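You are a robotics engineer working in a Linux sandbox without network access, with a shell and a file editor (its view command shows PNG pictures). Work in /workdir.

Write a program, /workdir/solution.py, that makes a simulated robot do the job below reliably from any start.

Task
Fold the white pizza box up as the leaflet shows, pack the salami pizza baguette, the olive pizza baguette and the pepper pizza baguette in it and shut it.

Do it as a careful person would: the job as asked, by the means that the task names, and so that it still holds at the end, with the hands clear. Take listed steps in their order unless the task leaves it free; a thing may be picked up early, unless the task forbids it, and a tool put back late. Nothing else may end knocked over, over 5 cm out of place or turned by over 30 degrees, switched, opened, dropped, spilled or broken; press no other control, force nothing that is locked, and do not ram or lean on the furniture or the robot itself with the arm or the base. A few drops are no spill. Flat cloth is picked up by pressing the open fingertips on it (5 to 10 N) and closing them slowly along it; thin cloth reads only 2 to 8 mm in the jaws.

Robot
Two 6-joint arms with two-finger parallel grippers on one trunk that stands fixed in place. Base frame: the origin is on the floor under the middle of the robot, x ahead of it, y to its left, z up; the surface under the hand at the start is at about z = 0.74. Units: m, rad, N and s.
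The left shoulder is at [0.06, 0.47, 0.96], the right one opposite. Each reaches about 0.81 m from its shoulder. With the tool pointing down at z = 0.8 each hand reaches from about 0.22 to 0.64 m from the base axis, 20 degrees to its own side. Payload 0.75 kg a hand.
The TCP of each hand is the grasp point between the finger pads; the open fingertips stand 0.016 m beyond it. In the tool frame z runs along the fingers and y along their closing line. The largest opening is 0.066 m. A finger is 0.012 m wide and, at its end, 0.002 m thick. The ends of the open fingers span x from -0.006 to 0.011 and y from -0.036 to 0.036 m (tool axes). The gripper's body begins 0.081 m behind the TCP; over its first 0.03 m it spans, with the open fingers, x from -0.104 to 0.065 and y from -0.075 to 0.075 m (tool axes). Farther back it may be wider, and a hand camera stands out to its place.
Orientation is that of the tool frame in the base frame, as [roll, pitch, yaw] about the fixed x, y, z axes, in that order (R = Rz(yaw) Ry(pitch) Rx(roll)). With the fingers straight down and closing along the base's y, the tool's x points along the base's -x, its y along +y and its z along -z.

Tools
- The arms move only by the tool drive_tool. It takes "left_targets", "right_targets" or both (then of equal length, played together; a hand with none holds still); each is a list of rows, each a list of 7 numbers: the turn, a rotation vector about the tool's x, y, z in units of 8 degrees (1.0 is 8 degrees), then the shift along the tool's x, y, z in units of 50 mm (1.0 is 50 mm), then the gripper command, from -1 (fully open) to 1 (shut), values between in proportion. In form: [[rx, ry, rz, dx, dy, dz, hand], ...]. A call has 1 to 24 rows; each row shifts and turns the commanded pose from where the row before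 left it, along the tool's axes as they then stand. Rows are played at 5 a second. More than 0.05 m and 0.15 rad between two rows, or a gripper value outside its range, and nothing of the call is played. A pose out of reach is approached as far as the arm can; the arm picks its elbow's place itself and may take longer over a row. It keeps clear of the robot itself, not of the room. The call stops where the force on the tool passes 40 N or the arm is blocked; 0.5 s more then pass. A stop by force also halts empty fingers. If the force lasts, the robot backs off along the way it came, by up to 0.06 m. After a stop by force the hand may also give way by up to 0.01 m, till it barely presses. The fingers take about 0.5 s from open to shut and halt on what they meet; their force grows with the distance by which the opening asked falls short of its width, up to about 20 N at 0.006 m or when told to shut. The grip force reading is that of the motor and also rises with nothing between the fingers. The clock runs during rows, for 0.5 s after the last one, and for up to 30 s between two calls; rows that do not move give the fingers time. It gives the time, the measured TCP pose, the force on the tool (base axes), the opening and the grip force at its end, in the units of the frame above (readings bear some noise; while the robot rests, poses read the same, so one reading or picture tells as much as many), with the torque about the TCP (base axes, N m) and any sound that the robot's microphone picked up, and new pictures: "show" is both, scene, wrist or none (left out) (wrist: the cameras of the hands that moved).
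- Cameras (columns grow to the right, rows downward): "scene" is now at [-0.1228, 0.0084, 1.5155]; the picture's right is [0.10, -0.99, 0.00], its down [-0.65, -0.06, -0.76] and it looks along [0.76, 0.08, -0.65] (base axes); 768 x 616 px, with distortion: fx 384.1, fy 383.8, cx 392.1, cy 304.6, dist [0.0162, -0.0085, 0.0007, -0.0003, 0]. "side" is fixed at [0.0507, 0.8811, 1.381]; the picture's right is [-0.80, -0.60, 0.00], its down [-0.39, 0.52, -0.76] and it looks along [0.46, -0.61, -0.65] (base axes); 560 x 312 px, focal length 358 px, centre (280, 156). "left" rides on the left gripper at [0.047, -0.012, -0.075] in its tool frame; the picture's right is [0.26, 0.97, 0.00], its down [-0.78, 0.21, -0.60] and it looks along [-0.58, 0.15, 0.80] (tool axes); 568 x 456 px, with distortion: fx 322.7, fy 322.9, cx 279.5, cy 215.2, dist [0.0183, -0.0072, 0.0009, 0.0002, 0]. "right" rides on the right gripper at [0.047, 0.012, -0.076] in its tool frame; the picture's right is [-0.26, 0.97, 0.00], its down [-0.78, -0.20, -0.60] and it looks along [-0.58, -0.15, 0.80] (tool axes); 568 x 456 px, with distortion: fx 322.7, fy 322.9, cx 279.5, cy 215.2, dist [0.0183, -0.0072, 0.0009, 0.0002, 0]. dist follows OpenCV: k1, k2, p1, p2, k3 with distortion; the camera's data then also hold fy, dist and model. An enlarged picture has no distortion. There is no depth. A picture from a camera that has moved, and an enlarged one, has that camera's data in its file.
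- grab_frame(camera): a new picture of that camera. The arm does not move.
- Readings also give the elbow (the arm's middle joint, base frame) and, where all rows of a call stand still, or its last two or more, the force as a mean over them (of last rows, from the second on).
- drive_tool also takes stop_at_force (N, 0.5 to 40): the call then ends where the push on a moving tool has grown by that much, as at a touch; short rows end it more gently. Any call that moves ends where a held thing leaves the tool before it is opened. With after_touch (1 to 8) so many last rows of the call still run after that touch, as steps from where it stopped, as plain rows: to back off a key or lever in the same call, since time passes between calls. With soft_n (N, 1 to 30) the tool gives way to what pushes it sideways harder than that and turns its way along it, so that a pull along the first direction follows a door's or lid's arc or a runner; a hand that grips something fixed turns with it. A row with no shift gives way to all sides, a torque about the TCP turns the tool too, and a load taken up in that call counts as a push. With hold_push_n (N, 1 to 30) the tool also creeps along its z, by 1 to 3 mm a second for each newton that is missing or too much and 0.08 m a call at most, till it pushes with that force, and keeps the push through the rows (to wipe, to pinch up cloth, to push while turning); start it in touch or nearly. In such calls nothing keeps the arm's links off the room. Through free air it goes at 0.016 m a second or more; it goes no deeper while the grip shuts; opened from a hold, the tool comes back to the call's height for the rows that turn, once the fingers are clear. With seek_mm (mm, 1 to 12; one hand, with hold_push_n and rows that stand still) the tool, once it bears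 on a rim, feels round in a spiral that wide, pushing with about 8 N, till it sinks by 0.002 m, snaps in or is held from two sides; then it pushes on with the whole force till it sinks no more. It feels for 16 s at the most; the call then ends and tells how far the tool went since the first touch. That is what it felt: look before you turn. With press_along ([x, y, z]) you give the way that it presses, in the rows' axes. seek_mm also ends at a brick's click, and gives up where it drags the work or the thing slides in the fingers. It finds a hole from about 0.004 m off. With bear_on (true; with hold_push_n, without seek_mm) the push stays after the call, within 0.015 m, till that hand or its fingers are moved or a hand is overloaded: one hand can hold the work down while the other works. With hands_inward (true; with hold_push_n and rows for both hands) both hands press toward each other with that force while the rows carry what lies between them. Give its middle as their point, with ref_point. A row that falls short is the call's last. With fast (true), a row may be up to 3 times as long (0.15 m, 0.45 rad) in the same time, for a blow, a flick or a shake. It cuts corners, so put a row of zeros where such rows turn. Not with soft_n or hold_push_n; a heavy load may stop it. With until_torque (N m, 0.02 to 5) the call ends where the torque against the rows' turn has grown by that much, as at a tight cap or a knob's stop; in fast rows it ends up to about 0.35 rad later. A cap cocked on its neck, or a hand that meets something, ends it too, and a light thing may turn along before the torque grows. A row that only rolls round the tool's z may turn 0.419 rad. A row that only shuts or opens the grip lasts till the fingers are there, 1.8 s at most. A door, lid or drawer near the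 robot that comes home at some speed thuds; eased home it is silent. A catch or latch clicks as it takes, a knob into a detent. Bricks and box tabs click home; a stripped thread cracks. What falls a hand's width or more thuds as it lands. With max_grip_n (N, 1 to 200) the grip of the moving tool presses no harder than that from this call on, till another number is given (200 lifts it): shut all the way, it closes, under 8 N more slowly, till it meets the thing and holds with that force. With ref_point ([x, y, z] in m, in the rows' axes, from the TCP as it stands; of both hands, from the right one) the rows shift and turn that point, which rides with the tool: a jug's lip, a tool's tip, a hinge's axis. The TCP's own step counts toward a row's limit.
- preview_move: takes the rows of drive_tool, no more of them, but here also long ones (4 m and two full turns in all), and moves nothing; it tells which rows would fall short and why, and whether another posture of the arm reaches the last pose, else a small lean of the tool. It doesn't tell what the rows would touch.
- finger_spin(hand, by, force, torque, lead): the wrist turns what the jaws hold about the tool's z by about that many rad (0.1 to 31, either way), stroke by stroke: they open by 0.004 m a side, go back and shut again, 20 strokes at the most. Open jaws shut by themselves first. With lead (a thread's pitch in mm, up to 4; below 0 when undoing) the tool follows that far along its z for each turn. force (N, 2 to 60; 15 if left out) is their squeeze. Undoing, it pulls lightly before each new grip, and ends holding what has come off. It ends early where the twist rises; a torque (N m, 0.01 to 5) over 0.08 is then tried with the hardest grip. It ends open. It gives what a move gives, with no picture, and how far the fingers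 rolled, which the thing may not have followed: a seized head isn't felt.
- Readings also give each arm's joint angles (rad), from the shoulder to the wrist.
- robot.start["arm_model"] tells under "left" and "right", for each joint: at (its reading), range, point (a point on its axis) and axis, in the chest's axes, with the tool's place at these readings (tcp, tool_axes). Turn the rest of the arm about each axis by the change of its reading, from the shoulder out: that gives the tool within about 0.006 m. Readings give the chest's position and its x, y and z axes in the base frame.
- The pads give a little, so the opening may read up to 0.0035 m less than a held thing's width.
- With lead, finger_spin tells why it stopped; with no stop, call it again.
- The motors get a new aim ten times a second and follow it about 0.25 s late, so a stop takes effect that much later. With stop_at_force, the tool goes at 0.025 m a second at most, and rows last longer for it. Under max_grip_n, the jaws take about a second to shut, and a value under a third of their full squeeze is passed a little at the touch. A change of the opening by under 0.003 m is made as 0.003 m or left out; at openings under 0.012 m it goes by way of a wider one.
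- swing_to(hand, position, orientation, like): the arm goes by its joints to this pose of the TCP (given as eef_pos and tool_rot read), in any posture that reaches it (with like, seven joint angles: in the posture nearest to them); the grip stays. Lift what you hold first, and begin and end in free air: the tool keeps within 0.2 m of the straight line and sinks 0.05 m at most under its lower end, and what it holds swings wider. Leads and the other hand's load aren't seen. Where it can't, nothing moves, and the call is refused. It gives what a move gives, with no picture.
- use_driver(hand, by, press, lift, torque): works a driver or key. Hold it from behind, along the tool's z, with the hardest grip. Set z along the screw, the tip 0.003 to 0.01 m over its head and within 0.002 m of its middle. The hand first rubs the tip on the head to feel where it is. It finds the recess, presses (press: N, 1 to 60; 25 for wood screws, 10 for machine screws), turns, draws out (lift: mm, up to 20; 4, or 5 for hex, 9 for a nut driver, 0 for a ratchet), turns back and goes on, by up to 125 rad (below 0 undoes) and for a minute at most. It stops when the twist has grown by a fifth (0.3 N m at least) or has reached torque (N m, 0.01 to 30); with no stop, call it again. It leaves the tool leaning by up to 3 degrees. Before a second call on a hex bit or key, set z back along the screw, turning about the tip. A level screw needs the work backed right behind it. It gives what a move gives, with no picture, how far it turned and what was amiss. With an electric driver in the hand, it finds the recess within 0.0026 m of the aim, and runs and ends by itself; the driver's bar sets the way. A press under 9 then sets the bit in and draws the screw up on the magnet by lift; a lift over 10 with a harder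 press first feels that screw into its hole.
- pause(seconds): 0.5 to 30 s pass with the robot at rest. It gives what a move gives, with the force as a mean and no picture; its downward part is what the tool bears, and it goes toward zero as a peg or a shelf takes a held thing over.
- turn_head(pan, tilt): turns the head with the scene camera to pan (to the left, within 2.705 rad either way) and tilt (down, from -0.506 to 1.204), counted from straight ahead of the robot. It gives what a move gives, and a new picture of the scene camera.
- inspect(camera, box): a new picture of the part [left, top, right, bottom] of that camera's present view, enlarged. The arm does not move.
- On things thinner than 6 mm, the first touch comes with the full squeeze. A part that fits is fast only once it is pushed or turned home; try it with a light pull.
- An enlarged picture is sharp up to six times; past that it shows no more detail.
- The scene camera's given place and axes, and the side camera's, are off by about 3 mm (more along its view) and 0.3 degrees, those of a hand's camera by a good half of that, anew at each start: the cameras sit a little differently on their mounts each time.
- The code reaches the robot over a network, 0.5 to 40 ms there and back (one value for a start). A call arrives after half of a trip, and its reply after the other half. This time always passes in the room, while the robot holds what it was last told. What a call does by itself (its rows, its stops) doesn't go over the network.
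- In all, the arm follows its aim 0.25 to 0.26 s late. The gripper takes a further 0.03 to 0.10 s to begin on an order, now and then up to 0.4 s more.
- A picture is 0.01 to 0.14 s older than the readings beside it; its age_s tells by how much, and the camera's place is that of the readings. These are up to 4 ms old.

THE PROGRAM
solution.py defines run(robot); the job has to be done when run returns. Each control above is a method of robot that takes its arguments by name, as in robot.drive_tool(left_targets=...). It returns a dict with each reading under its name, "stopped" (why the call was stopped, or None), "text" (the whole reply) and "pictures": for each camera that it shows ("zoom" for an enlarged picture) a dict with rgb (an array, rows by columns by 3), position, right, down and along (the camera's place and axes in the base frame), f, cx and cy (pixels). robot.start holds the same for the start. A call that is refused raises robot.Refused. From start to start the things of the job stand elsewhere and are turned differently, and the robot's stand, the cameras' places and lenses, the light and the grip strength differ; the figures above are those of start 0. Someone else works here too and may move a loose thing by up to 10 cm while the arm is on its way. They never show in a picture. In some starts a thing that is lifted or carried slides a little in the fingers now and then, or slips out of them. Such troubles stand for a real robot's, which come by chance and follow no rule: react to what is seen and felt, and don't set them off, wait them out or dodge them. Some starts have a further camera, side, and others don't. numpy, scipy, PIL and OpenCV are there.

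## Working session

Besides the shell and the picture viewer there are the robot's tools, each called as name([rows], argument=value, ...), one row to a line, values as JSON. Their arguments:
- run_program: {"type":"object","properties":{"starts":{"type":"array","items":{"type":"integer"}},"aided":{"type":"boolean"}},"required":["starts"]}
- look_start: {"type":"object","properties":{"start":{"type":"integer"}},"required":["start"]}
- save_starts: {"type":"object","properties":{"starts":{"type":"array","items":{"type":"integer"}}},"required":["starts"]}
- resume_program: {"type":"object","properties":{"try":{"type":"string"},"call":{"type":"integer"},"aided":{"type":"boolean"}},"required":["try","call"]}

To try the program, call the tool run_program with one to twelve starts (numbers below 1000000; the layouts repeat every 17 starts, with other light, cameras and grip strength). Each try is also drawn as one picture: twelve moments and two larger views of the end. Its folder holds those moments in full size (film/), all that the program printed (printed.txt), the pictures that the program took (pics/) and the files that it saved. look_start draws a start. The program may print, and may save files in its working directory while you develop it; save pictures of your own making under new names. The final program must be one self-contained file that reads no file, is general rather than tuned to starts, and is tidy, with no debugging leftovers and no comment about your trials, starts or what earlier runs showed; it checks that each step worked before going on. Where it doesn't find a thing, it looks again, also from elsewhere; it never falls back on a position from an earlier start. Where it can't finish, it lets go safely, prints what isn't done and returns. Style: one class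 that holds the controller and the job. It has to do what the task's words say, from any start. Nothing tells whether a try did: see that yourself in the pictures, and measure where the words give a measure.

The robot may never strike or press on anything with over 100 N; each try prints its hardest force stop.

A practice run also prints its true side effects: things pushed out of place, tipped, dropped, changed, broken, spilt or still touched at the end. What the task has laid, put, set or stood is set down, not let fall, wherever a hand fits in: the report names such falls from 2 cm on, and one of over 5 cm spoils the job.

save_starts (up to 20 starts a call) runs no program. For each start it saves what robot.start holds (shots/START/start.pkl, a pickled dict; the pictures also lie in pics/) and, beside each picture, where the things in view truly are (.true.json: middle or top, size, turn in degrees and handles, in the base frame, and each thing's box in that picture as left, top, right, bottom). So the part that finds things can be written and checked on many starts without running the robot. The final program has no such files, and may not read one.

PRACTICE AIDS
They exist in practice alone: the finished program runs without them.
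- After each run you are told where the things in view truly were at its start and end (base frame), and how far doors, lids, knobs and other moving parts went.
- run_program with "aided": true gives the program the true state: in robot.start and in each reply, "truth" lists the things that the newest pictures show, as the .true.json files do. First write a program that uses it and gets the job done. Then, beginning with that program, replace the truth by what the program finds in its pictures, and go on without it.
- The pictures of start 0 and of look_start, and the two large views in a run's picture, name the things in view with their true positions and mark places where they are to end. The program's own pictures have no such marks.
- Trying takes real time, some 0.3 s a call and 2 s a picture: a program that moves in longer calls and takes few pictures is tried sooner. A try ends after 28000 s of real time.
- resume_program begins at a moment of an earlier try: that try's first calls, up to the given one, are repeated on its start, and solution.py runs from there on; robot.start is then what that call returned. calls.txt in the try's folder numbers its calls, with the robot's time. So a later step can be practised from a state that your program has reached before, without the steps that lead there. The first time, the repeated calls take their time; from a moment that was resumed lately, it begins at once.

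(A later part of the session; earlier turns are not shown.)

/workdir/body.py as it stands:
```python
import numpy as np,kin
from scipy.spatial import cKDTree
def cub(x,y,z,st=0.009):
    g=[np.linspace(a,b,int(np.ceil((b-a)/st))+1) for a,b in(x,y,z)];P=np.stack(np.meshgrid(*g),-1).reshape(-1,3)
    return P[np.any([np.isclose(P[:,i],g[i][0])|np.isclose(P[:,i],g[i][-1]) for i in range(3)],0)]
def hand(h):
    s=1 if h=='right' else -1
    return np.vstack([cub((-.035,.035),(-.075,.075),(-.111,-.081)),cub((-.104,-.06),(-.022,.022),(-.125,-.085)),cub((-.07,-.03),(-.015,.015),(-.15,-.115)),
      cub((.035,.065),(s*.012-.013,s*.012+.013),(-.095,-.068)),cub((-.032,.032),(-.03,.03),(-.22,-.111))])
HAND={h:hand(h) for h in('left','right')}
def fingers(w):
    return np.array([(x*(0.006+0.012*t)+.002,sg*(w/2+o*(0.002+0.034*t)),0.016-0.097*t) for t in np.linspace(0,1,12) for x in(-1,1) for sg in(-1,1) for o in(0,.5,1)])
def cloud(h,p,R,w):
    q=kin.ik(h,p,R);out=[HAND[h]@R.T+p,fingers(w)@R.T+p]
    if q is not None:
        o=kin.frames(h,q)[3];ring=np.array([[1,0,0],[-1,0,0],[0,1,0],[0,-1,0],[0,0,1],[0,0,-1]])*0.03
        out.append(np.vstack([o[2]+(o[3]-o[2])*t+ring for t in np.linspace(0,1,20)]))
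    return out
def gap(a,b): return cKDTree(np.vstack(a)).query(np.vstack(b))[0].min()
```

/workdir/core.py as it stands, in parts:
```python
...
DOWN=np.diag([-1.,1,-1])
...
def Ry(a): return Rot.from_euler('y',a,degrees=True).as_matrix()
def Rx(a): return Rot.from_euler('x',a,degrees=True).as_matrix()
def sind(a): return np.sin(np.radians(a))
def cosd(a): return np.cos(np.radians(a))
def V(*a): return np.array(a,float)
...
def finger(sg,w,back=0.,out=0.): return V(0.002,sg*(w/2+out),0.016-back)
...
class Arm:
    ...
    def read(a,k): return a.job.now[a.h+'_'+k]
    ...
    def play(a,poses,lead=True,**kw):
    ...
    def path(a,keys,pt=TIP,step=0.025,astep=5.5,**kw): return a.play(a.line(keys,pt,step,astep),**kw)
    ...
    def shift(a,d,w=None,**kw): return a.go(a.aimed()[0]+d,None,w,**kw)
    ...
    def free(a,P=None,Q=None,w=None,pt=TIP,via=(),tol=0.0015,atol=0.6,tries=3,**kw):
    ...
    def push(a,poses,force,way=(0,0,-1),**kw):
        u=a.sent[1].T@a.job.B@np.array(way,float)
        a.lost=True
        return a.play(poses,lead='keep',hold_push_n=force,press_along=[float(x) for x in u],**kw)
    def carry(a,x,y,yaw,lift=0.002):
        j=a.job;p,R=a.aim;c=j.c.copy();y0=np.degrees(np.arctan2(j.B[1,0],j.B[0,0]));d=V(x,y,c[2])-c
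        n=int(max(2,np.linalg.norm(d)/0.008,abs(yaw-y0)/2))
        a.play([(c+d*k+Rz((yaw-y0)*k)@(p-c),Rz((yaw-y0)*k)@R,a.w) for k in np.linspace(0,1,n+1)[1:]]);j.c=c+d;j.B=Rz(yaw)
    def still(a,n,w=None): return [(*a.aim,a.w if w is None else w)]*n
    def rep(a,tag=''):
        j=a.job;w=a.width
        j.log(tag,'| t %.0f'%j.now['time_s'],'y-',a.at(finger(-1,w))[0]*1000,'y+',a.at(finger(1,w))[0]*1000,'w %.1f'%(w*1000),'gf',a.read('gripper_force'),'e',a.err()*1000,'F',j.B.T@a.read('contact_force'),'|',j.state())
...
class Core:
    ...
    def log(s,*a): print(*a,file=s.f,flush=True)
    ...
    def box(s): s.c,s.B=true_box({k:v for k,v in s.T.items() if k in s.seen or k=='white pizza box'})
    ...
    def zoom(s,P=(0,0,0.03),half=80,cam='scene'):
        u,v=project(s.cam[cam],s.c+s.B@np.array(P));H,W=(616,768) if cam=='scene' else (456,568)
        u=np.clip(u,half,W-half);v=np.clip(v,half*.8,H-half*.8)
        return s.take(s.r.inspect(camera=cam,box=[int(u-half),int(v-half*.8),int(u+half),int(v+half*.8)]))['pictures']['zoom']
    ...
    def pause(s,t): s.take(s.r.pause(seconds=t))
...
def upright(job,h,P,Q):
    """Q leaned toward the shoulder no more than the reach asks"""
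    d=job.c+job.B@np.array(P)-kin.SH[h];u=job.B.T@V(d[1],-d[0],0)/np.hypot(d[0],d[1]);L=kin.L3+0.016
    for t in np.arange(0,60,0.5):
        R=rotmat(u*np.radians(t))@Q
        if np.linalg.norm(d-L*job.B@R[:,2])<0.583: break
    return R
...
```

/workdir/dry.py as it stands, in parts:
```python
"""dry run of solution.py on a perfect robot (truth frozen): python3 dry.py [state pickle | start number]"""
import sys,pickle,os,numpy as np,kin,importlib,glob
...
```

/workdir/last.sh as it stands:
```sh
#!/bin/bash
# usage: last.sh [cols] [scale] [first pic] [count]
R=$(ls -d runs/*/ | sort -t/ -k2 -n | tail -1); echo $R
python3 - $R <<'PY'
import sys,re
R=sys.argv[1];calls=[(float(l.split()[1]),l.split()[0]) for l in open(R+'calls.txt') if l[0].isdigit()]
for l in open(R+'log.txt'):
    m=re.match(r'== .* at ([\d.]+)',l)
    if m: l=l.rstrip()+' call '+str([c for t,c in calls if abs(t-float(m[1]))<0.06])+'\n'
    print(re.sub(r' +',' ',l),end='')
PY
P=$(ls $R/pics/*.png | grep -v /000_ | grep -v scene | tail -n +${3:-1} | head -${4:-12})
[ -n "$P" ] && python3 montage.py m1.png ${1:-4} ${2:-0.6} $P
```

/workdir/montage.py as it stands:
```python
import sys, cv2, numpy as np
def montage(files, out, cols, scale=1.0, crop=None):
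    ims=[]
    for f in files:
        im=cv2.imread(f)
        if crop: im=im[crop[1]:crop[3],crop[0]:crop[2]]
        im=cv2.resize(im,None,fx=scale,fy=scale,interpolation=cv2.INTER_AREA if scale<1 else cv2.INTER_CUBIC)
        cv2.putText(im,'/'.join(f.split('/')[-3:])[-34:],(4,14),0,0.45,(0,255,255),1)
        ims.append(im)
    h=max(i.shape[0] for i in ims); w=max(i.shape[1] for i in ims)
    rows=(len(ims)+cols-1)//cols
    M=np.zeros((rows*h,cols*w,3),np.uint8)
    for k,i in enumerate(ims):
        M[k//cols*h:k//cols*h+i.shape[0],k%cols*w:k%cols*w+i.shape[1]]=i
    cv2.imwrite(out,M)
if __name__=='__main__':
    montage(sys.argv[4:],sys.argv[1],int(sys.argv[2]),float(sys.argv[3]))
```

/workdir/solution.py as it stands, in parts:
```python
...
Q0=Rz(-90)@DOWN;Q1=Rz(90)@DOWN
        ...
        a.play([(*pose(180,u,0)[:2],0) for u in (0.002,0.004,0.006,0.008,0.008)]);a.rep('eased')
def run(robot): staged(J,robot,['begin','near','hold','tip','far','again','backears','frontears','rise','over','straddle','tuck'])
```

```bash
cd /workdir; ./last.sh 3 0.8
```

```text
runs/047_start2/
resume (0.06000000000000172, '/workdir/runs/045_start2/state_412.7_0.3556_0.1391.pkl')
left off | t 416 y- [-100.8 55.9 93.1] y+ [-130.8 56.5 94.2] w 30.0 gf 0.0 e [-2.7 1.9 -1.4] F [-1.3 0.5 -6. ] | box 1 -2 2 y1 t0 LS 89 RS 87 LF 90 LB 80 RB 80 FW 90 WT 76 IW 13
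taken | t 426 y- [ 46.8 -114.8 44.2] y+ [ 46.5 -61.9 40.7] w 53.1 gf 0.1 e [ 1.6 -2.1 3.4] F [-0.2 1. 5.6] | box 0 -0 1 y1 t0 LS 90 RS 91 LF 90 LB 80 RB 80 FW 90 WT 94 IW 12
alone | t 428 y- [ 46.6 -115.2 43.5] y+ [ 46.4 -62.2 40. ] w 53.1 gf 0.1 e [ 1.5 -2.4 2.7] F [-0.1 1.8 6. ] | box 0 -0 1 y1 t0 LS 90 RS 91 LF 90 LB 80 RB 80 FW 90 WT 95 IW 11
== straddle done at 428.2 call ['173']
down | t 430 y- [ 48.1 -116.5 29.5] y+ [ 47.9 -73.3 26.6] w 43.3 gf 1.0 e [ 3. -4.3 7. ] F [-3.4 2.8 6.9] | box 1 -5 1 y1 t0 LS 90 RS 92 LF 90 LB 80 RB 80 FW 90 WT 98 IW 28
 text: stopped in row 5 (left hand): the held thing left the tool; the commanded pose is now the measured one
down | t 432 y- [ 48. -114.8 19.6] y+ [ 48. -88.3 17.7] w 26.5 gf 2.4 e [-0. -0. 0.] F [-11.4 8.1 0.4] | box 1 -6 1 y1 t0 LS 90 RS 92 LF 90 LB 80 RB 80 FW 90 WT 98 IW 55
down | t 433 y- [ 45.1 -112.2 14.8] y+ [ 45.1 -85.5 13.2] w 26.7 gf 3.1 e [ 0.1 -2.3 4.3] F [10.4 -9.5 5.7] | box -1 -3 1 y0 t0 LS 90 RS 92 LF 90 LB 80 RB 80 FW 90 WT 98 IW 57
squeezed | t 434 y- [ 47.2 -111.3 15.5] y+ [ 47.2 -88.5 14.3] w 22.8 gf 20.7 e [2.2 2.6 4.9] F [-15. 12.2 5. ] | box 1 -2 2 y1 t0 LS 90 RS 90 LF 90 LB 80 RB 80 FW 89 WT 96 IW 64
eased | t 436 y- [ 47.3 -113.1 24.8] y+ [ 47.3 -93.5 23.7] w 19.7 gf 18.4 e [ 2.3 -0.7 6.3] F [-2.3 2. -4.5] | box 1 -5 6 y0 t3 LS 90 RS 89 LF 90 LB 80 RB 80 FW 89 WT 87 IW 77 BW 2
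== tuck done at 436.5 call ['179']
```

```bash
cd /workdir; python3 - <<'E'
s=open('solution.py').read()
j=s.index("def run(robot)")
s=s[:j]+'''    def rock(s):
        a=s.L;X=0.045
        def pose(r,z):
            P=V(X,-0.108,z);return P,upright(s,'left',P,Rx(r)@DOWN),0
        for k in range(4):
            for r,z in ((-10,0.013),(3,0.013)):
                a.path([pose(r,z)]*3,finger(-1,a.width),astep=3);a.rep('rock %d'%r);s.log(s.now.get('sound'))
        s.zoom((0,-0.1,0.03),100)
        a.play(a.still(2,0.04));a.shift(V(0,0,0.06));a.rep('let go');s.box();s.zoom((0,-0.1,0.03),100)
'''+s[j:]
s=s.replace("'straddle','tuck'])","'straddle','tuck','rock'])")
open('solution.py','w').write(s)
E
python3 dry.py 047:436.5
```

```text
['rock']
left [37. 57. 39. -2. 64. 35.] [40. 63. 54.  9. 83. 43.]
```

resume_program(try="047_start2", call=179, aided=true)

```text
start 2: the program ran to its end; ended at 453 s after 12 calls; force stops 0; side effects: none; picture: runs/048_start2/film.png
truly, at the start (base frame, m): white pizza box middle [0.461, 0.281, 0.741], turned -3.0 degrees; salami pizza baguette middle [0.536, -0.107, 0.754], turned 87.0 degrees; white pizza box inside top [0.461, 0.283, 0.743], turned -3.0 degrees; olive pizza baguette middle [0.456, -0.097, 0.754], turned 85.0 degrees; pepper pizza baguette middle [0.377, -0.086, 0.754], turned 83.0 degrees; white pizza box left side middle [0.33, 0.287, 0.741], turned to 0.0 degrees (shut 90.0, open 0.0); white pizza box front wall middle [0.455, 0.15, 0.741], turned to -0.0 degrees (shut 90.0, open 0.0); white pizza box left front ear middle [0.324, 0.155, 0.741], turned to -0.0 degrees (shut 90.0, open 0.0); white pizza box wall top middle [0.454, 0.122, 0.741], turned to -0.0 degrees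 (shut 90.0, open 0.0); white pizza box left back ear middle [0.336, 0.418, 0.741], turned to 0.0 degrees (shut 90.0, open 0.0); white pizza box back wall middle [0.467, 0.412, 0.741], turned to 0.0 degrees (shut 90.0, open 0.0); baking tray middle [0.456, -0.097, 0.746], turned 85.0 degrees; white pizza box inner wall middle [0.453, 0.095, 0.741], turned to 0.0 degrees (shut 90.0, open 0.0); white pizza box right side middle [0.592, 0.275, 0.741], turned to 0.0 degrees (shut 90.0, open 0.0); white pizza box right front ear middle [0.586, 0.143, 0.741], turned to -0.0 degrees (shut 90.0, open 0.0); white pizza box right back ear middle [0.598, 0.406, 0.741], turned to 0.0 degrees (shut 90.0, open 0.0)
truly, at the end (base frame, m): white pizza box middle [0.46, 0.201, 0.742], turned 1.0 degrees; white pizza box inside top [0.46, 0.203, 0.743], turned 1.0 degrees; olive pizza baguette middle [0.456, -0.097, 0.754], turned 85.0 degrees; pepper pizza baguette middle [0.377, -0.086, 0.754], turned 83.0 degrees; white pizza box wall top middle [0.461, 0.098, 0.791], turned to 80.9 degrees (shut 90.0, open 0.0); white pizza box inner wall middle [0.461, 0.102, 0.768], turned to 98.2 degrees (shut 90.0, open 0.0); white pizza box front wall middle [0.461, 0.095, 0.766], turned to 89.5 degrees (shut 90.0, open 0.0); white pizza box left front ear middle [0.384, 0.097, 0.767], turned to 89.6 degrees (shut 90.0, open 0.0); white pizza box right side middle [0.567, 0.203, 0.766], turned to 88.9 degrees (shut 90.0, open 0.0); white pizza box left side middle [0.353, 0.2, 0.766], turned to 88.9 degrees (shut 90.0, open 0.0); baking tray middle [0.456, -0.097, 0.746], turned 85.0 degrees; white pizza box right back ear middle [0.539, 0.31, 0.767], turned to 80.5 degrees (shut 90.0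, open 0.0); white pizza box left back ear middle [0.379, 0.308, 0.767], turned to 80.4 degrees (shut 90.0, open 0.0); white pizza box back wall middle [0.459, 0.333, 0.742], turned to -0.2 degrees (shut 90.0, open 0.0); box leaflet middle [0.83, 0.234, 0.873], turned -88.0 degrees; white pizza box lid middle [0.457, 0.459, 0.741], turned to 0.2 degrees (shut 90.0, open 0.0)
truly, parts that move: white pizza box left side turns from 90 (shut) to 0 (open) degrees: 0 at the start, 0 to 90.4 on the way, 88.9 at the end; white pizza box front wall turns from 90 (shut) to 0 (open) degrees: -0 at the start, -0 to 90.6 on the way, 89.5 at the end; white pizza box left front ear turns from 90 (shut) to 0 (open) degrees: -0 at the start, -0 to 92 on the way, 89.6 at the end; white pizza box wall top turns from 90 (shut) to 0 (open) degrees: -0 at the start, -0 to 98.3 on the way, 80.9 at the end; white pizza box left back ear turns from 90 (shut) to 0 (open) degrees: 0 at the start, 0 to 80.4 on the way, 80.4 at the end; white pizza box back wall turns from 90 (shut) to 0 (open) degrees: 0 at the start, -0.9 to 2.5 on the way, -0.2 at the end; white pizza box inner wall turns from 90 (shut) to 0 (open) degrees: 0 at the start, 0 to 109.7 on the way, 98.2 at the end; white pizza box right side turns from 90 (shut) to 0 (open) degrees: 0 at the start, 0 to 91.6 on the way, 88.9 at the end
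```

```bash
cd /workdir; ./last.sh 3 0.8
```

```text
runs/048_start2/
resume (0.12000000000002634, '/workdir/runs/047_start2/state_436.5_0.5137_0.0548.pkl')
rock -10 | t 438 y- [ 46.8 -113.1 26.5] y+ [ 47. -92.9 22.6] w 20.6 gf 23.0 e [ 1.9 -4.7 13.3] F [ 12.2 -11.8 1.9] | box 1 -4 6 y1 t2 LS 89 RS 89 LF 92 LB 80 RB 80 FW 91 WT 81 IW 84 BW 2
None
rock 3 | t 440 y- [ 46.2 -102.8 17.6] y+ [ 46.1 -94.4 17.7] w 8.4 gf 18.3 e [ 1.2 -0.9 4.4] F [-14.5 13. 3.4] | box -1 6 2 y1 t0 LS 88 RS 88 LF 90 LB 80 RB 80 FW 90 WT 70 IW 110 BW -1
None
 text: heard: click, click
rock -10 | t 441 y- [ 50.5 -107.7 22.4] y+ [ 50.5 -97.8 20.6] w 10.1 gf 21.9 e [5.5 1.1 9.2] F [ 14. -10. -0.2] | box 2 1 4 y2 t1 LS 89 RS 89 LF 90 LB 80 RB 80 FW 90 WT 80 IW 101 BW 1
None
rock 3 | t 443 y- [ 45.9 -107.4 17. ] y+ [ 45.8 -98.9 17.1] w 8.5 gf 18.6 e [ 0.8 -0.2 3.9] F [-14.4 12.5 0.9] | box -1 1 2 y1 t0 LS 89 RS 89 LF 90 LB 80 RB 80 FW 90 WT 80 IW 101 BW -1
None
rock -10 | t 445 y- [ 48.1 -109.2 23.5] y+ [ 48.1 -99.5 21.7] w 9.9 gf 21.7 e [ 3.1 -0.5 10.4] F [ 12.4 -11. 0.3] | box 1 -0 5 y1 t2 LS 89 RS 89 LF 90 LB 80 RB 80 FW 90 WT 80 IW 100 BW 2
None
rock 3 | t 447 y- [ 45.9 -108. 16.7] y+ [ 45.8 -99.5 16.8] w 8.5 gf 18.8 e [ 0.8 -0.7 3.6] F [-15. 13.6 0.9] | box -1 1 3 y1 t1 LS 89 RS 89 LF 90 LB 80 RB 80 FW 90 WT 80 IW 100 BW -1
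None
rock -10 | t 448 y- [ 48.1 -109.8 23.4] y+ [ 48.2 -100. 21.6] w 9.9 gf 21.6 e [ 3.1 -1.1 10.3] F [ 11.3 -10.1 0.6] | box 1 -1 5 y1 t2 LS 89 RS 89 LF 90 LB 80 RB 80 FW 90 WT 81 IW 100 BW 2
None
rock 3 | t 450 y- [ 44.9 -107.5 16.8] y+ [ 44.9 -99. 16.9] w 8.5 gf 18.8 e [-0.1 -0.2 3.7] F [-14.8 12.7 0.2] | box -2 1 3 y1 t1 LS 89 RS 89 LF 90 LB 80 RB 80 FW 90 WT 81 IW 100 BW -1
None
let go | t 453 y- [ 44.8 -124. 77.8] y+ [ 44.8 -84.5 78.2] w 39.5 gf 0.0 e [-0.2 -1.2 4.9] F [-1.9 2.1 -5. ] | box -2 -0 2 y1 t0 LS 89 RS 89 LF 90 LB 80 RB 80 FW 90 WT 81 IW 98
== rock done at 452.7 call ['190', '191']
```

```bash
cd /workdir
cp solution.py sol_front.py
python3 - <<'E'
s=open('solution.py').read()
j=s.index("def run(robot)")
s=s[:j]+'''    def grasp(s,rho=0,dz=0):
        W=Ry(rho);return V(0.13,0,0)+W@(V(-0.1065,-0.025,0.028)-V(0.13,0,0))+V(0,0,dz),W@Rx(38)@Q1
    def take2(s):
        a=s.L;b=s.R
        a.free((0,0.25,0.16),Rx(-30)@Q0,0)
        P,Q=s.grasp();b.free(P-Q[:,2]*0.05,Q,0.03,via=[(P-Q[:,2]*0.09+V(0,0,0.02),Q,0.03)]);b.free(P,Q,0.03)
        b.play(b.still(1,0.02)+b.still(1,0.013)+b.still(3,0));b.rep('pinched')
        b.carry(0.44,0.14,0);b.rep('carried');s.box()
    def lidup(s):
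        a=s.L;b=s.R;X=-0.06;R=0.283;Q=Rx(-35)@Q0
        a.free((X,0.43,0.05),Q,0,via=[((X,0.40,0.12),Q,0)])
        b.path([(*s.grasp(r),None) for r in (3,6,9,12,15)]);b.rep('rolled')
        a.path([((X,0.42,0.025),Q,0),((X,0.41,0.012),Q,0),((X,0.1065+R,0.007),Q,0)],step=0.008);a.rep('under');s.zoom((0,0.25,0.03),170)
        b.path([(*s.grasp(r),None) for r in (12,9,6,3,0)]);b.push(b.still(5),12,bear_on=True);b.rep('down')
        for t0 in (0,30,60):
            a.path([((X,0.1065+R*cosd(t)+0.004*sind(t),0.007+R*sind(t)),Rx(-35-t/4)@Q0,0) for t in range(t0+3,t0+31,3)]);a.rep('up')
        a.path([((X,0.1065+R*cosd(t)+0.004*sind(t),0.007+R*sind(t)),Rx(-35-t/4)@Q0,0) for t in range(92,101,2)]);a.rep('up');s.zoom((0,0.1,0.1),170)
        s.pause(10)
        a.path([((X,0.1065+R*cosd(t)+0.004*sind(t),0.007+R*sind(t)),Rx(-35-t/4)@Q0,0) for t in range(96,35,-4)]);a.rep('back');s.pause(5);a.rep('back')
'''+s[j:]
s=s.replace("'tuck','rock'])","'tuck','rock','take2','lidup'])")
open('solution.py','w').write(s)
E
python3 dry.py 048:452.7
```

```text
ABORT out of reach right [356.6 166.9 794.2] [ 59.2  70.7  29.1  27.4  50.9 -42.3]
['take2']
left [ -40.   15.   54.   -2.   48. -143.] [ 39.  50. 106.  31.  78.  36.]
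right [ 57.  37.  35.  11.  28. -60.] [ 60.  69.  80.  39.  45. -17.]
```

```bash
cd /workdir && ls && cat core.py
```

```text
__pycache__
body.py
boxm.py
cal1.py
core.py
dev.py
dry.py
exp_near.py
geo0.py
id1.py
id2.py
id3.py
id4.py
id5.py
id6.py
id7.py
kin.py
last.sh
lay.py
m1.png
m2.png
montage.py
ortho.py
pics
runs
shots
sol_front.py
solution.py
start0
import numpy as np, cv2, kin
from scipy.spatial.transform import Rotation as Rot
from boxm import *
np.set_printoptions(precision=1,suppress=True,linewidth=170)
DOWN=np.diag([-1.,1,-1])
def Rz(a): return Rot.from_euler('z',a,degrees=True).as_matrix()
def Ry(a): return Rot.from_euler('y',a,degrees=True).as_matrix()
def Rx(a): return Rot.from_euler('x',a,degrees=True).as_matrix()
def sind(a): return np.sin(np.radians(a))
def cosd(a): return np.cos(np.radians(a))
def V(*a): return np.array(a,float)
def grip(w): return float(np.clip(1-2*w/0.066,-1,1))
def rotvec(R): return Rot.from_matrix(R).as_rotvec()
def rotmat(w): return Rot.from_rotvec(w).as_matrix()
LO=V(-3.0,-1.75,0.2,-3.0,0.05,-3.0);HI=V(3.0,1.21,3.0,3.0,2.17,3.0)
def lagmodel(q,way):
    d=kin.L1*np.sin(q[1]+kin.A1)+kin.L2*np.sin(q[1]+q[2])-0.42
    return np.radians(V(0,-0.42-3.6*d,0.15+1.9*d,0,-0.15-1.3*d,0)+way*V(0.15,0.95+2.1*d,0.45,0.25,0.3,0.2))
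SHORT={'left side':'LS','right side':'RS','left front ear':'LF','right front ear':'RF','left back ear':'LB','right back ear':'RB','front wall':'FW','wall top':'WT','inner wall':'IW','back wall':'BW','lid':'LID','left lid wing':'LW','right lid wing':'RW','lid flap':'FL'}
TIP=V(0.002,0,0.016)
def finger(sg,w,back=0.,out=0.): return V(0.002,sg*(w/2+out),0.016-back)
class Abort(Exception): pass
class Arm:
    def __init__(a,job,h):
        a.job=job;a.h=h;a.way=np.zeros(6);a.bias=(np.zeros(3),np.eye(3));a.extra=np.zeros(6);a.lost=False
        a.w=a.width;a.sync()
    def read(a,k): return a.job.now[a.h+'_'+k]
    @property
    def width(a): return a.read('grip_width')
    @property
    def joints(a): return np.delete(a.read('joint angles'),2)
    def reading(a): return np.array(a.read('eef_pos')),Rot.from_euler('xyz',a.read('tool_rot')).as_matrix()
    def sync(a): a.sent=a.reading();a.aim=a.reading();a.q=a.solve(*a.aim,check=False);a.ext=a.q.copy();a.way=np.zeros(6);a.extra=np.zeros(6);a.lead=np.zeros(6);a.lost=False
    def solve(a,p,R,check=True):
        q=kin.ik(a.h,p,R)
        if check and (q is None or (q<LO).any() or (q>HI).any()): raise Abort('out of reach %s %s %s'%(a.h,p*1000,q if q is None else np.degrees(q)))
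        return q
    # box frame <-> read frame
    def toread(a,P,Q,pt):
        j=a.job;R=j.B@Q;return j.c+j.B@np.array(P)-R@pt-a.bias[0],a.bias[1].T@R
    def frombox(a,pose,pt=TIP):
        j=a.job;R=a.bias[1]@pose[1];return j.B.T@(pose[0]+a.bias[0]+R@pt-j.c),j.B.T@R
    def at(a,pt=TIP): return a.frombox(a.reading(),pt)
    def aimed(a,pt=TIP): return a.frombox(a.aim,pt)
    def line(a,keys,pt=TIP,step=0.025,astep=5.5):
        """keys: (P,Q,w) in the box frame -> read poses"""
        (p,R),w0=a.aimed(pt),a.w;out=[]
        for P,Q,w in keys:
            P=p if P is None else np.array(P,float);Q=R if Q is None else Q;w=w0 if w is None else w
            v=rotvec(R.T@Q);n=int(max(1,np.ceil(np.linalg.norm(P-p)/step),np.ceil(np.degrees(np.linalg.norm(v))/astep)))
            out+=[(*a.toread(p+(P-p)*k/n,R@rotmat(v*k/n),pt),w0+(w-w0)*k/n) for k in range(1,n+1)]
            p,R,w0=P,Q,w
        return out
    def rows(a,poses,lead=True):
        out=[]
        for p,R,w in poses:
            q=a.solve(p,R);d=q-a.ext
            if lead is True:
                flip=(d*a.way<=0)&(np.abs(d)>np.radians(0.06));a.way=np.where(flip,np.sign(d),a.way);a.ext=np.where(d*a.way>0,q,a.ext)
                a.lead=lagmodel(q,a.way)+a.extra
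            else: a.ext=q
            a.q=q;a.aim=(p,R);a.w=w
            P,Q=kin.fk(a.h,q+a.lead)
            p0,R0=a.sent;v=rotvec(R0.T@Q);n=int(max(1,np.ceil(np.linalg.norm(P-p0)/0.049),np.ceil(np.linalg.norm(v)/0.148)))
            for k in range(n): out.append([float(x) for x in (*(v/n/np.radians(8)),*((R0@rotmat(v*k/n)).T@(P-p0)/n/0.05),grip(w))])
            a.sent=(P,Q)
        return out
    def play(a,poses,lead=True,**kw):
        for p,R,w in poses: a.solve(p,R)
        rows=a.rows(poses,lead);j=a.job
        for i in range(0,len(rows),24):
            k=dict(kw)
            if i+24<len(rows): k.pop('show',None)
            j.take(j.r.drive_tool(**{a.h+'_targets':rows[i:i+24]},**k))
            if j.now['stopped']: a.sync();return False
            if 'out of reach' in j.now['text']: raise Abort('short')
        return True
    def path(a,keys,pt=TIP,step=0.025,astep=5.5,**kw): return a.play(a.line(keys,pt,step,astep),**kw)
    def go(a,P=None,Q=None,w=None,**kw): return a.path([(P,Q,w)],**kw)
    def shift(a,d,w=None,**kw): return a.go(a.aimed()[0]+d,None,w,**kw)
    def err(a):
        p,R=a.reading();return a.job.B.T@(p+R@TIP-a.aim[0]-a.aim[1]@TIP)
    def free(a,P=None,Q=None,w=None,pt=TIP,via=(),tol=0.0015,atol=0.6,tries=3,**kw):
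        if a.lost: a.resync()
        poses=a.line(list(via)+[(P,Q,w)],pt)
        if len(poses)>1:
            (p,R,_),(p1,R1,w1)=poses[-2:];v=rotvec(R.T@R1)
            poses[-1:]=[(p+(p1-p)*k,R@rotmat(v*k),w1) for k in (.6,.88,1)]
        if len(poses)>6: a.extra*=0
        a.play(poses,**kw);es=[]
        for k in range(tries+1):
            ang=np.degrees(np.linalg.norm(rotvec(a.reading()[1].T@a.aim[1])));es.append(np.r_[a.err()*1000,ang])
            if k==tries or np.linalg.norm(a.err())<tol and ang<atol: break
            e=a.q-a.solve(*a.reading(),check=False);e=np.where(np.abs(e)>np.radians(0.07),e,0)
            back=e*a.way<0
            a.extra=np.clip(a.extra+np.where(back,-0.3*np.sign(e)*np.abs(lagmodel(a.q,1)-lagmodel(a.q,0)),0.9*e),-0.025,0.025)
            a.way=np.where(e!=0,np.sign(e),a.way);a.ext=a.q.copy();a.play(a.still(1))
        if a.job.verbose: a.job.log('   free',*es)
    def resync(a):
        j=a.job;p,R=a.reading()
        j.take(j.r.swing_to(hand=a.h,position=[float(x) for x in p],orientation=[float(x) for x in a.read('tool_rot')],like=a.read('joint angles')));a.sync()
    def press(a,pt,depth=0.006,z0=None):
        """lower until the aim lies `depth` under where the tool rests"""
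        for k in range(5):
            e=a.err()[2]
            if k and abs(e-depth)<0.0012: break
            a.shift(V(0,0,-(depth-e)) if k or z0 is None else V(0,0,z0-depth-a.aimed(pt)[0][2]),step=0.004)
    def push(a,poses,force,way=(0,0,-1),**kw):
        u=a.sent[1].T@a.job.B@np.array(way,float)
        a.lost=True
        return a.play(poses,lead='keep',hold_push_n=force,press_along=[float(x) for x in u],**kw)
    def carry(a,x,y,yaw,lift=0.002):
        j=a.job;p,R=a.aim;c=j.c.copy();y0=np.degrees(np.arctan2(j.B[1,0],j.B[0,0]));d=V(x,y,c[2])-c
        n=int(max(2,np.linalg.norm(d)/0.008,abs(yaw-y0)/2))
        a.play([(c+d*k+Rz((yaw-y0)*k)@(p-c),Rz((yaw-y0)*k)@R,a.w) for k in np.linspace(0,1,n+1)[1:]]);j.c=c+d;j.B=Rz(yaw)
    def still(a,n,w=None): return [(*a.aim,a.w if w is None else w)]*n
    def rep(a,tag=''):
        j=a.job;w=a.width
        j.log(tag,'| t %.0f'%j.now['time_s'],'y-',a.at(finger(-1,w))[0]*1000,'y+',a.at(finger(1,w))[0]*1000,'w %.1f'%(w*1000),'gf',a.read('gripper_force'),'e',a.err()*1000,'F',j.B.T@a.read('contact_force'),'|',j.state())
    def calib(a,keep=None):
        import cal1;j=a.job
        pic=j.grab(a.h);m=np.ones(len(cal1.PTS),bool) if keep is None else keep(cal1.PTS)
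        (c1,R1),nin,n,e,sd=cal1.fit(pic,cal1.PTS[m]@j.B.T+j.c,cal1.NRM[m]@j.B.T)
        c0,R0=cam_pose(pic);D=R1@R0.T;p=a.reading()[0];b=c1+D@(p-c0)-p;a.bias=(b*V(1,1,0),D)
        j.log('calib',nin,n,sd[:3]*1000,j.B.T@b*1000,j.B.T@np.degrees(rotvec(D)))
class Core:
    verbose=False
    def __init__(s,robot):
        s.r=robot;s.now=robot.start;s.T={};s.f=open('log.txt','w');s.cam={};s.rec=[];s.take(robot.start)
        s.L=Arm(s,'left');s.R=Arm(s,'right');s.c=V(0,0,.74);s.B=np.eye(3)
    def log(s,*a): print(*a,file=s.f,flush=True)
    def take(s,r):
        if 'left_eef_pos' in r: s.now=r
        for t in r.get('truth') or []: s.T[t['name']]=t
        s.seen=[t['name'] for t in r.get('truth') or []]
        for k,p in (r.get('pictures') or {}).items(): s.cam[k]=p
        if hasattr(s,'R') and 'left_eef_pos' in r: s.rec.append((r['time_s'],[(kin.ik(a.h,*a.sent),a.joints,np.r_[a.read('contact_force'),a.read('torque')],a.way.copy(),a.reading()) for a in (s.L,s.R)]))
        extra=[l for l in r['text'].split('\n') if l and not l.startswith(('left_','right_','time_s','chest','head pan','left joints','right joints','stops so'))]
        if extra and 'left_eef_pos' in r and r is not s.r.start: s.log('   text:',' / '.join(extra)[:260])
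        return r
    def box(s): s.c,s.B=true_box({k:v for k,v in s.T.items() if k in s.seen or k=='white pizza box'})
    def ang(s,n): return s.T['white pizza box '+n]['now']
    def state(s):
        b=s.T['white pizza box'];d=s.B.T@(np.array(b['centre'])-s.c)*1000
        a=' '.join('%s %.0f'%(v,s.ang(k)) for k,v in SHORT.items() if 'white pizza box '+k in s.seen and abs(s.ang(k))>0.5)
        return 'box %.0f %.0f %.0f y%.0f t%.0f %s'%(*d,b['yaw'],b['tilt'],a)
    def zoom(s,P=(0,0,0.03),half=80,cam='scene'):
        u,v=project(s.cam[cam],s.c+s.B@np.array(P));H,W=(616,768) if cam=='scene' else (456,568)
        u=np.clip(u,half,W-half);v=np.clip(v,half*.8,H-half*.8)
        return s.take(s.r.inspect(camera=cam,box=[int(u-half),int(v-half*.8),int(u+half),int(v+half*.8)]))['pictures']['zoom']
    def head(s,pan,tilt): s.take(s.r.turn_head(pan=pan,tilt=tilt))
    def grab(s,cam): return s.take(s.r.grab_frame(camera=cam))['pictures'][cam]
    def pause(s,t): s.take(s.r.pause(seconds=t))
def main(cls,robot):
    j=cls(robot)
    try: j.run()
    except Abort as e: j.log('ABORT',e);print('ABORT',e)
    import pickle;pickle.dump(j.rec,open('rec.pkl','wb'))
def lean(job,h,P,tilt,spin=0):
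    """tool pointing away from the shoulder, in the box frame"""
    d=job.c+job.B@np.array(P)-kin.SH[h]
    return job.B.T@Rz(np.degrees(np.arctan2(d[1],d[0])))@Ry(-tilt)@DOWN@Rz(spin)
def staged(cls,robot,stages,stop=None):
    """dev only: run the stages, saving the state after each so that resume_program can go on from there"""
    import pickle,glob,traceback
    j=cls(robot);key=lambda r:'state_%.1f_%.4f_%.4f.pkl'%(r['time_s'],r['left_eef_pos'][0],r['right_eef_pos'][1]);done=[]
    if robot.start['time_s']>0.5:
        best=None
        for f in glob.glob('/workdir/runs/*/state_*.pkl'):
            t,a,b=map(float,f.split('state_')[1][:-4].split('_'));e=abs(t-robot.start['time_s'])/3+abs(a-robot.start['left_eef_pos'][0])*300+abs(b-robot.start['right_eef_pos'][1])*300
            if best is None or e<best[0]: best=(e,f)
        j.log('resume',best);d,l,r,done=pickle.load(open(best[1],'rb'));T=j.T;j.__dict__.update(d);j.T.update(T);j.L.__dict__.update(l);j.R.__dict__.update(r)
    try:
        for n in stages:
            if n in done: continue
            getattr(j,n)();done.append(n)
            d={k:v for k,v in j.__dict__.items() if k not in('r','now','f','rec','L','R','seen','cam')};d['cam']={k:{a:b for a,b in v.items() if a!='rgb'} for k,v in j.cam.items()}
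            pickle.dump((d,*[{k:v for k,v in a.__dict__.items() if k!='job'} for a in (j.L,j.R)],done),open(key(j.now),'wb'));j.log('== %s done at %.1f'%(n,j.now['time_s']))
    except Abort as e: j.log('ABORT',e);print('ABORT',e)
    except Exception: j.log(traceback.format_exc());print('ERR')
def upright(job,h,P,Q):
    """Q leaned toward the shoulder no more than the reach asks"""
    d=job.c+job.B@np.array(P)-kin.SH[h];u=job.B.T@V(d[1],-d[0],0)/np.hypot(d[0],d[1]);L=kin.L3+0.016
    for t in np.arange(0,60,0.5):
        R=rotmat(u*np.radians(t))@Q
        if np.linalg.norm(d-L*job.B@R[:,2])<0.583: break
    return R
def both(j,L,R,**kw):
    for a,ps in((j.L,L),(j.R,R)):
        for p,Q,w in ps: a.solve(p,Q)
    rl,rr=[],[]
    for l,r in zip(L,R):
        x,y=j.L.rows([l]),j.R.rows([r]);n=max(len(x),len(y))
        rl+=x+[[0.]*6+x[-1][6:]]*(n-len(x));rr+=y+[[0.]*6+y[-1][6:]]*(n-len(y))
    for i in range(0,len(rl),24):
        j.take(j.r.drive_tool(left_targets=rl[i:i+24],right_targets=rr[i:i+24],**kw))
        if j.now['stopped']: j.L.sync();j.R.sync();return False
    return True
```

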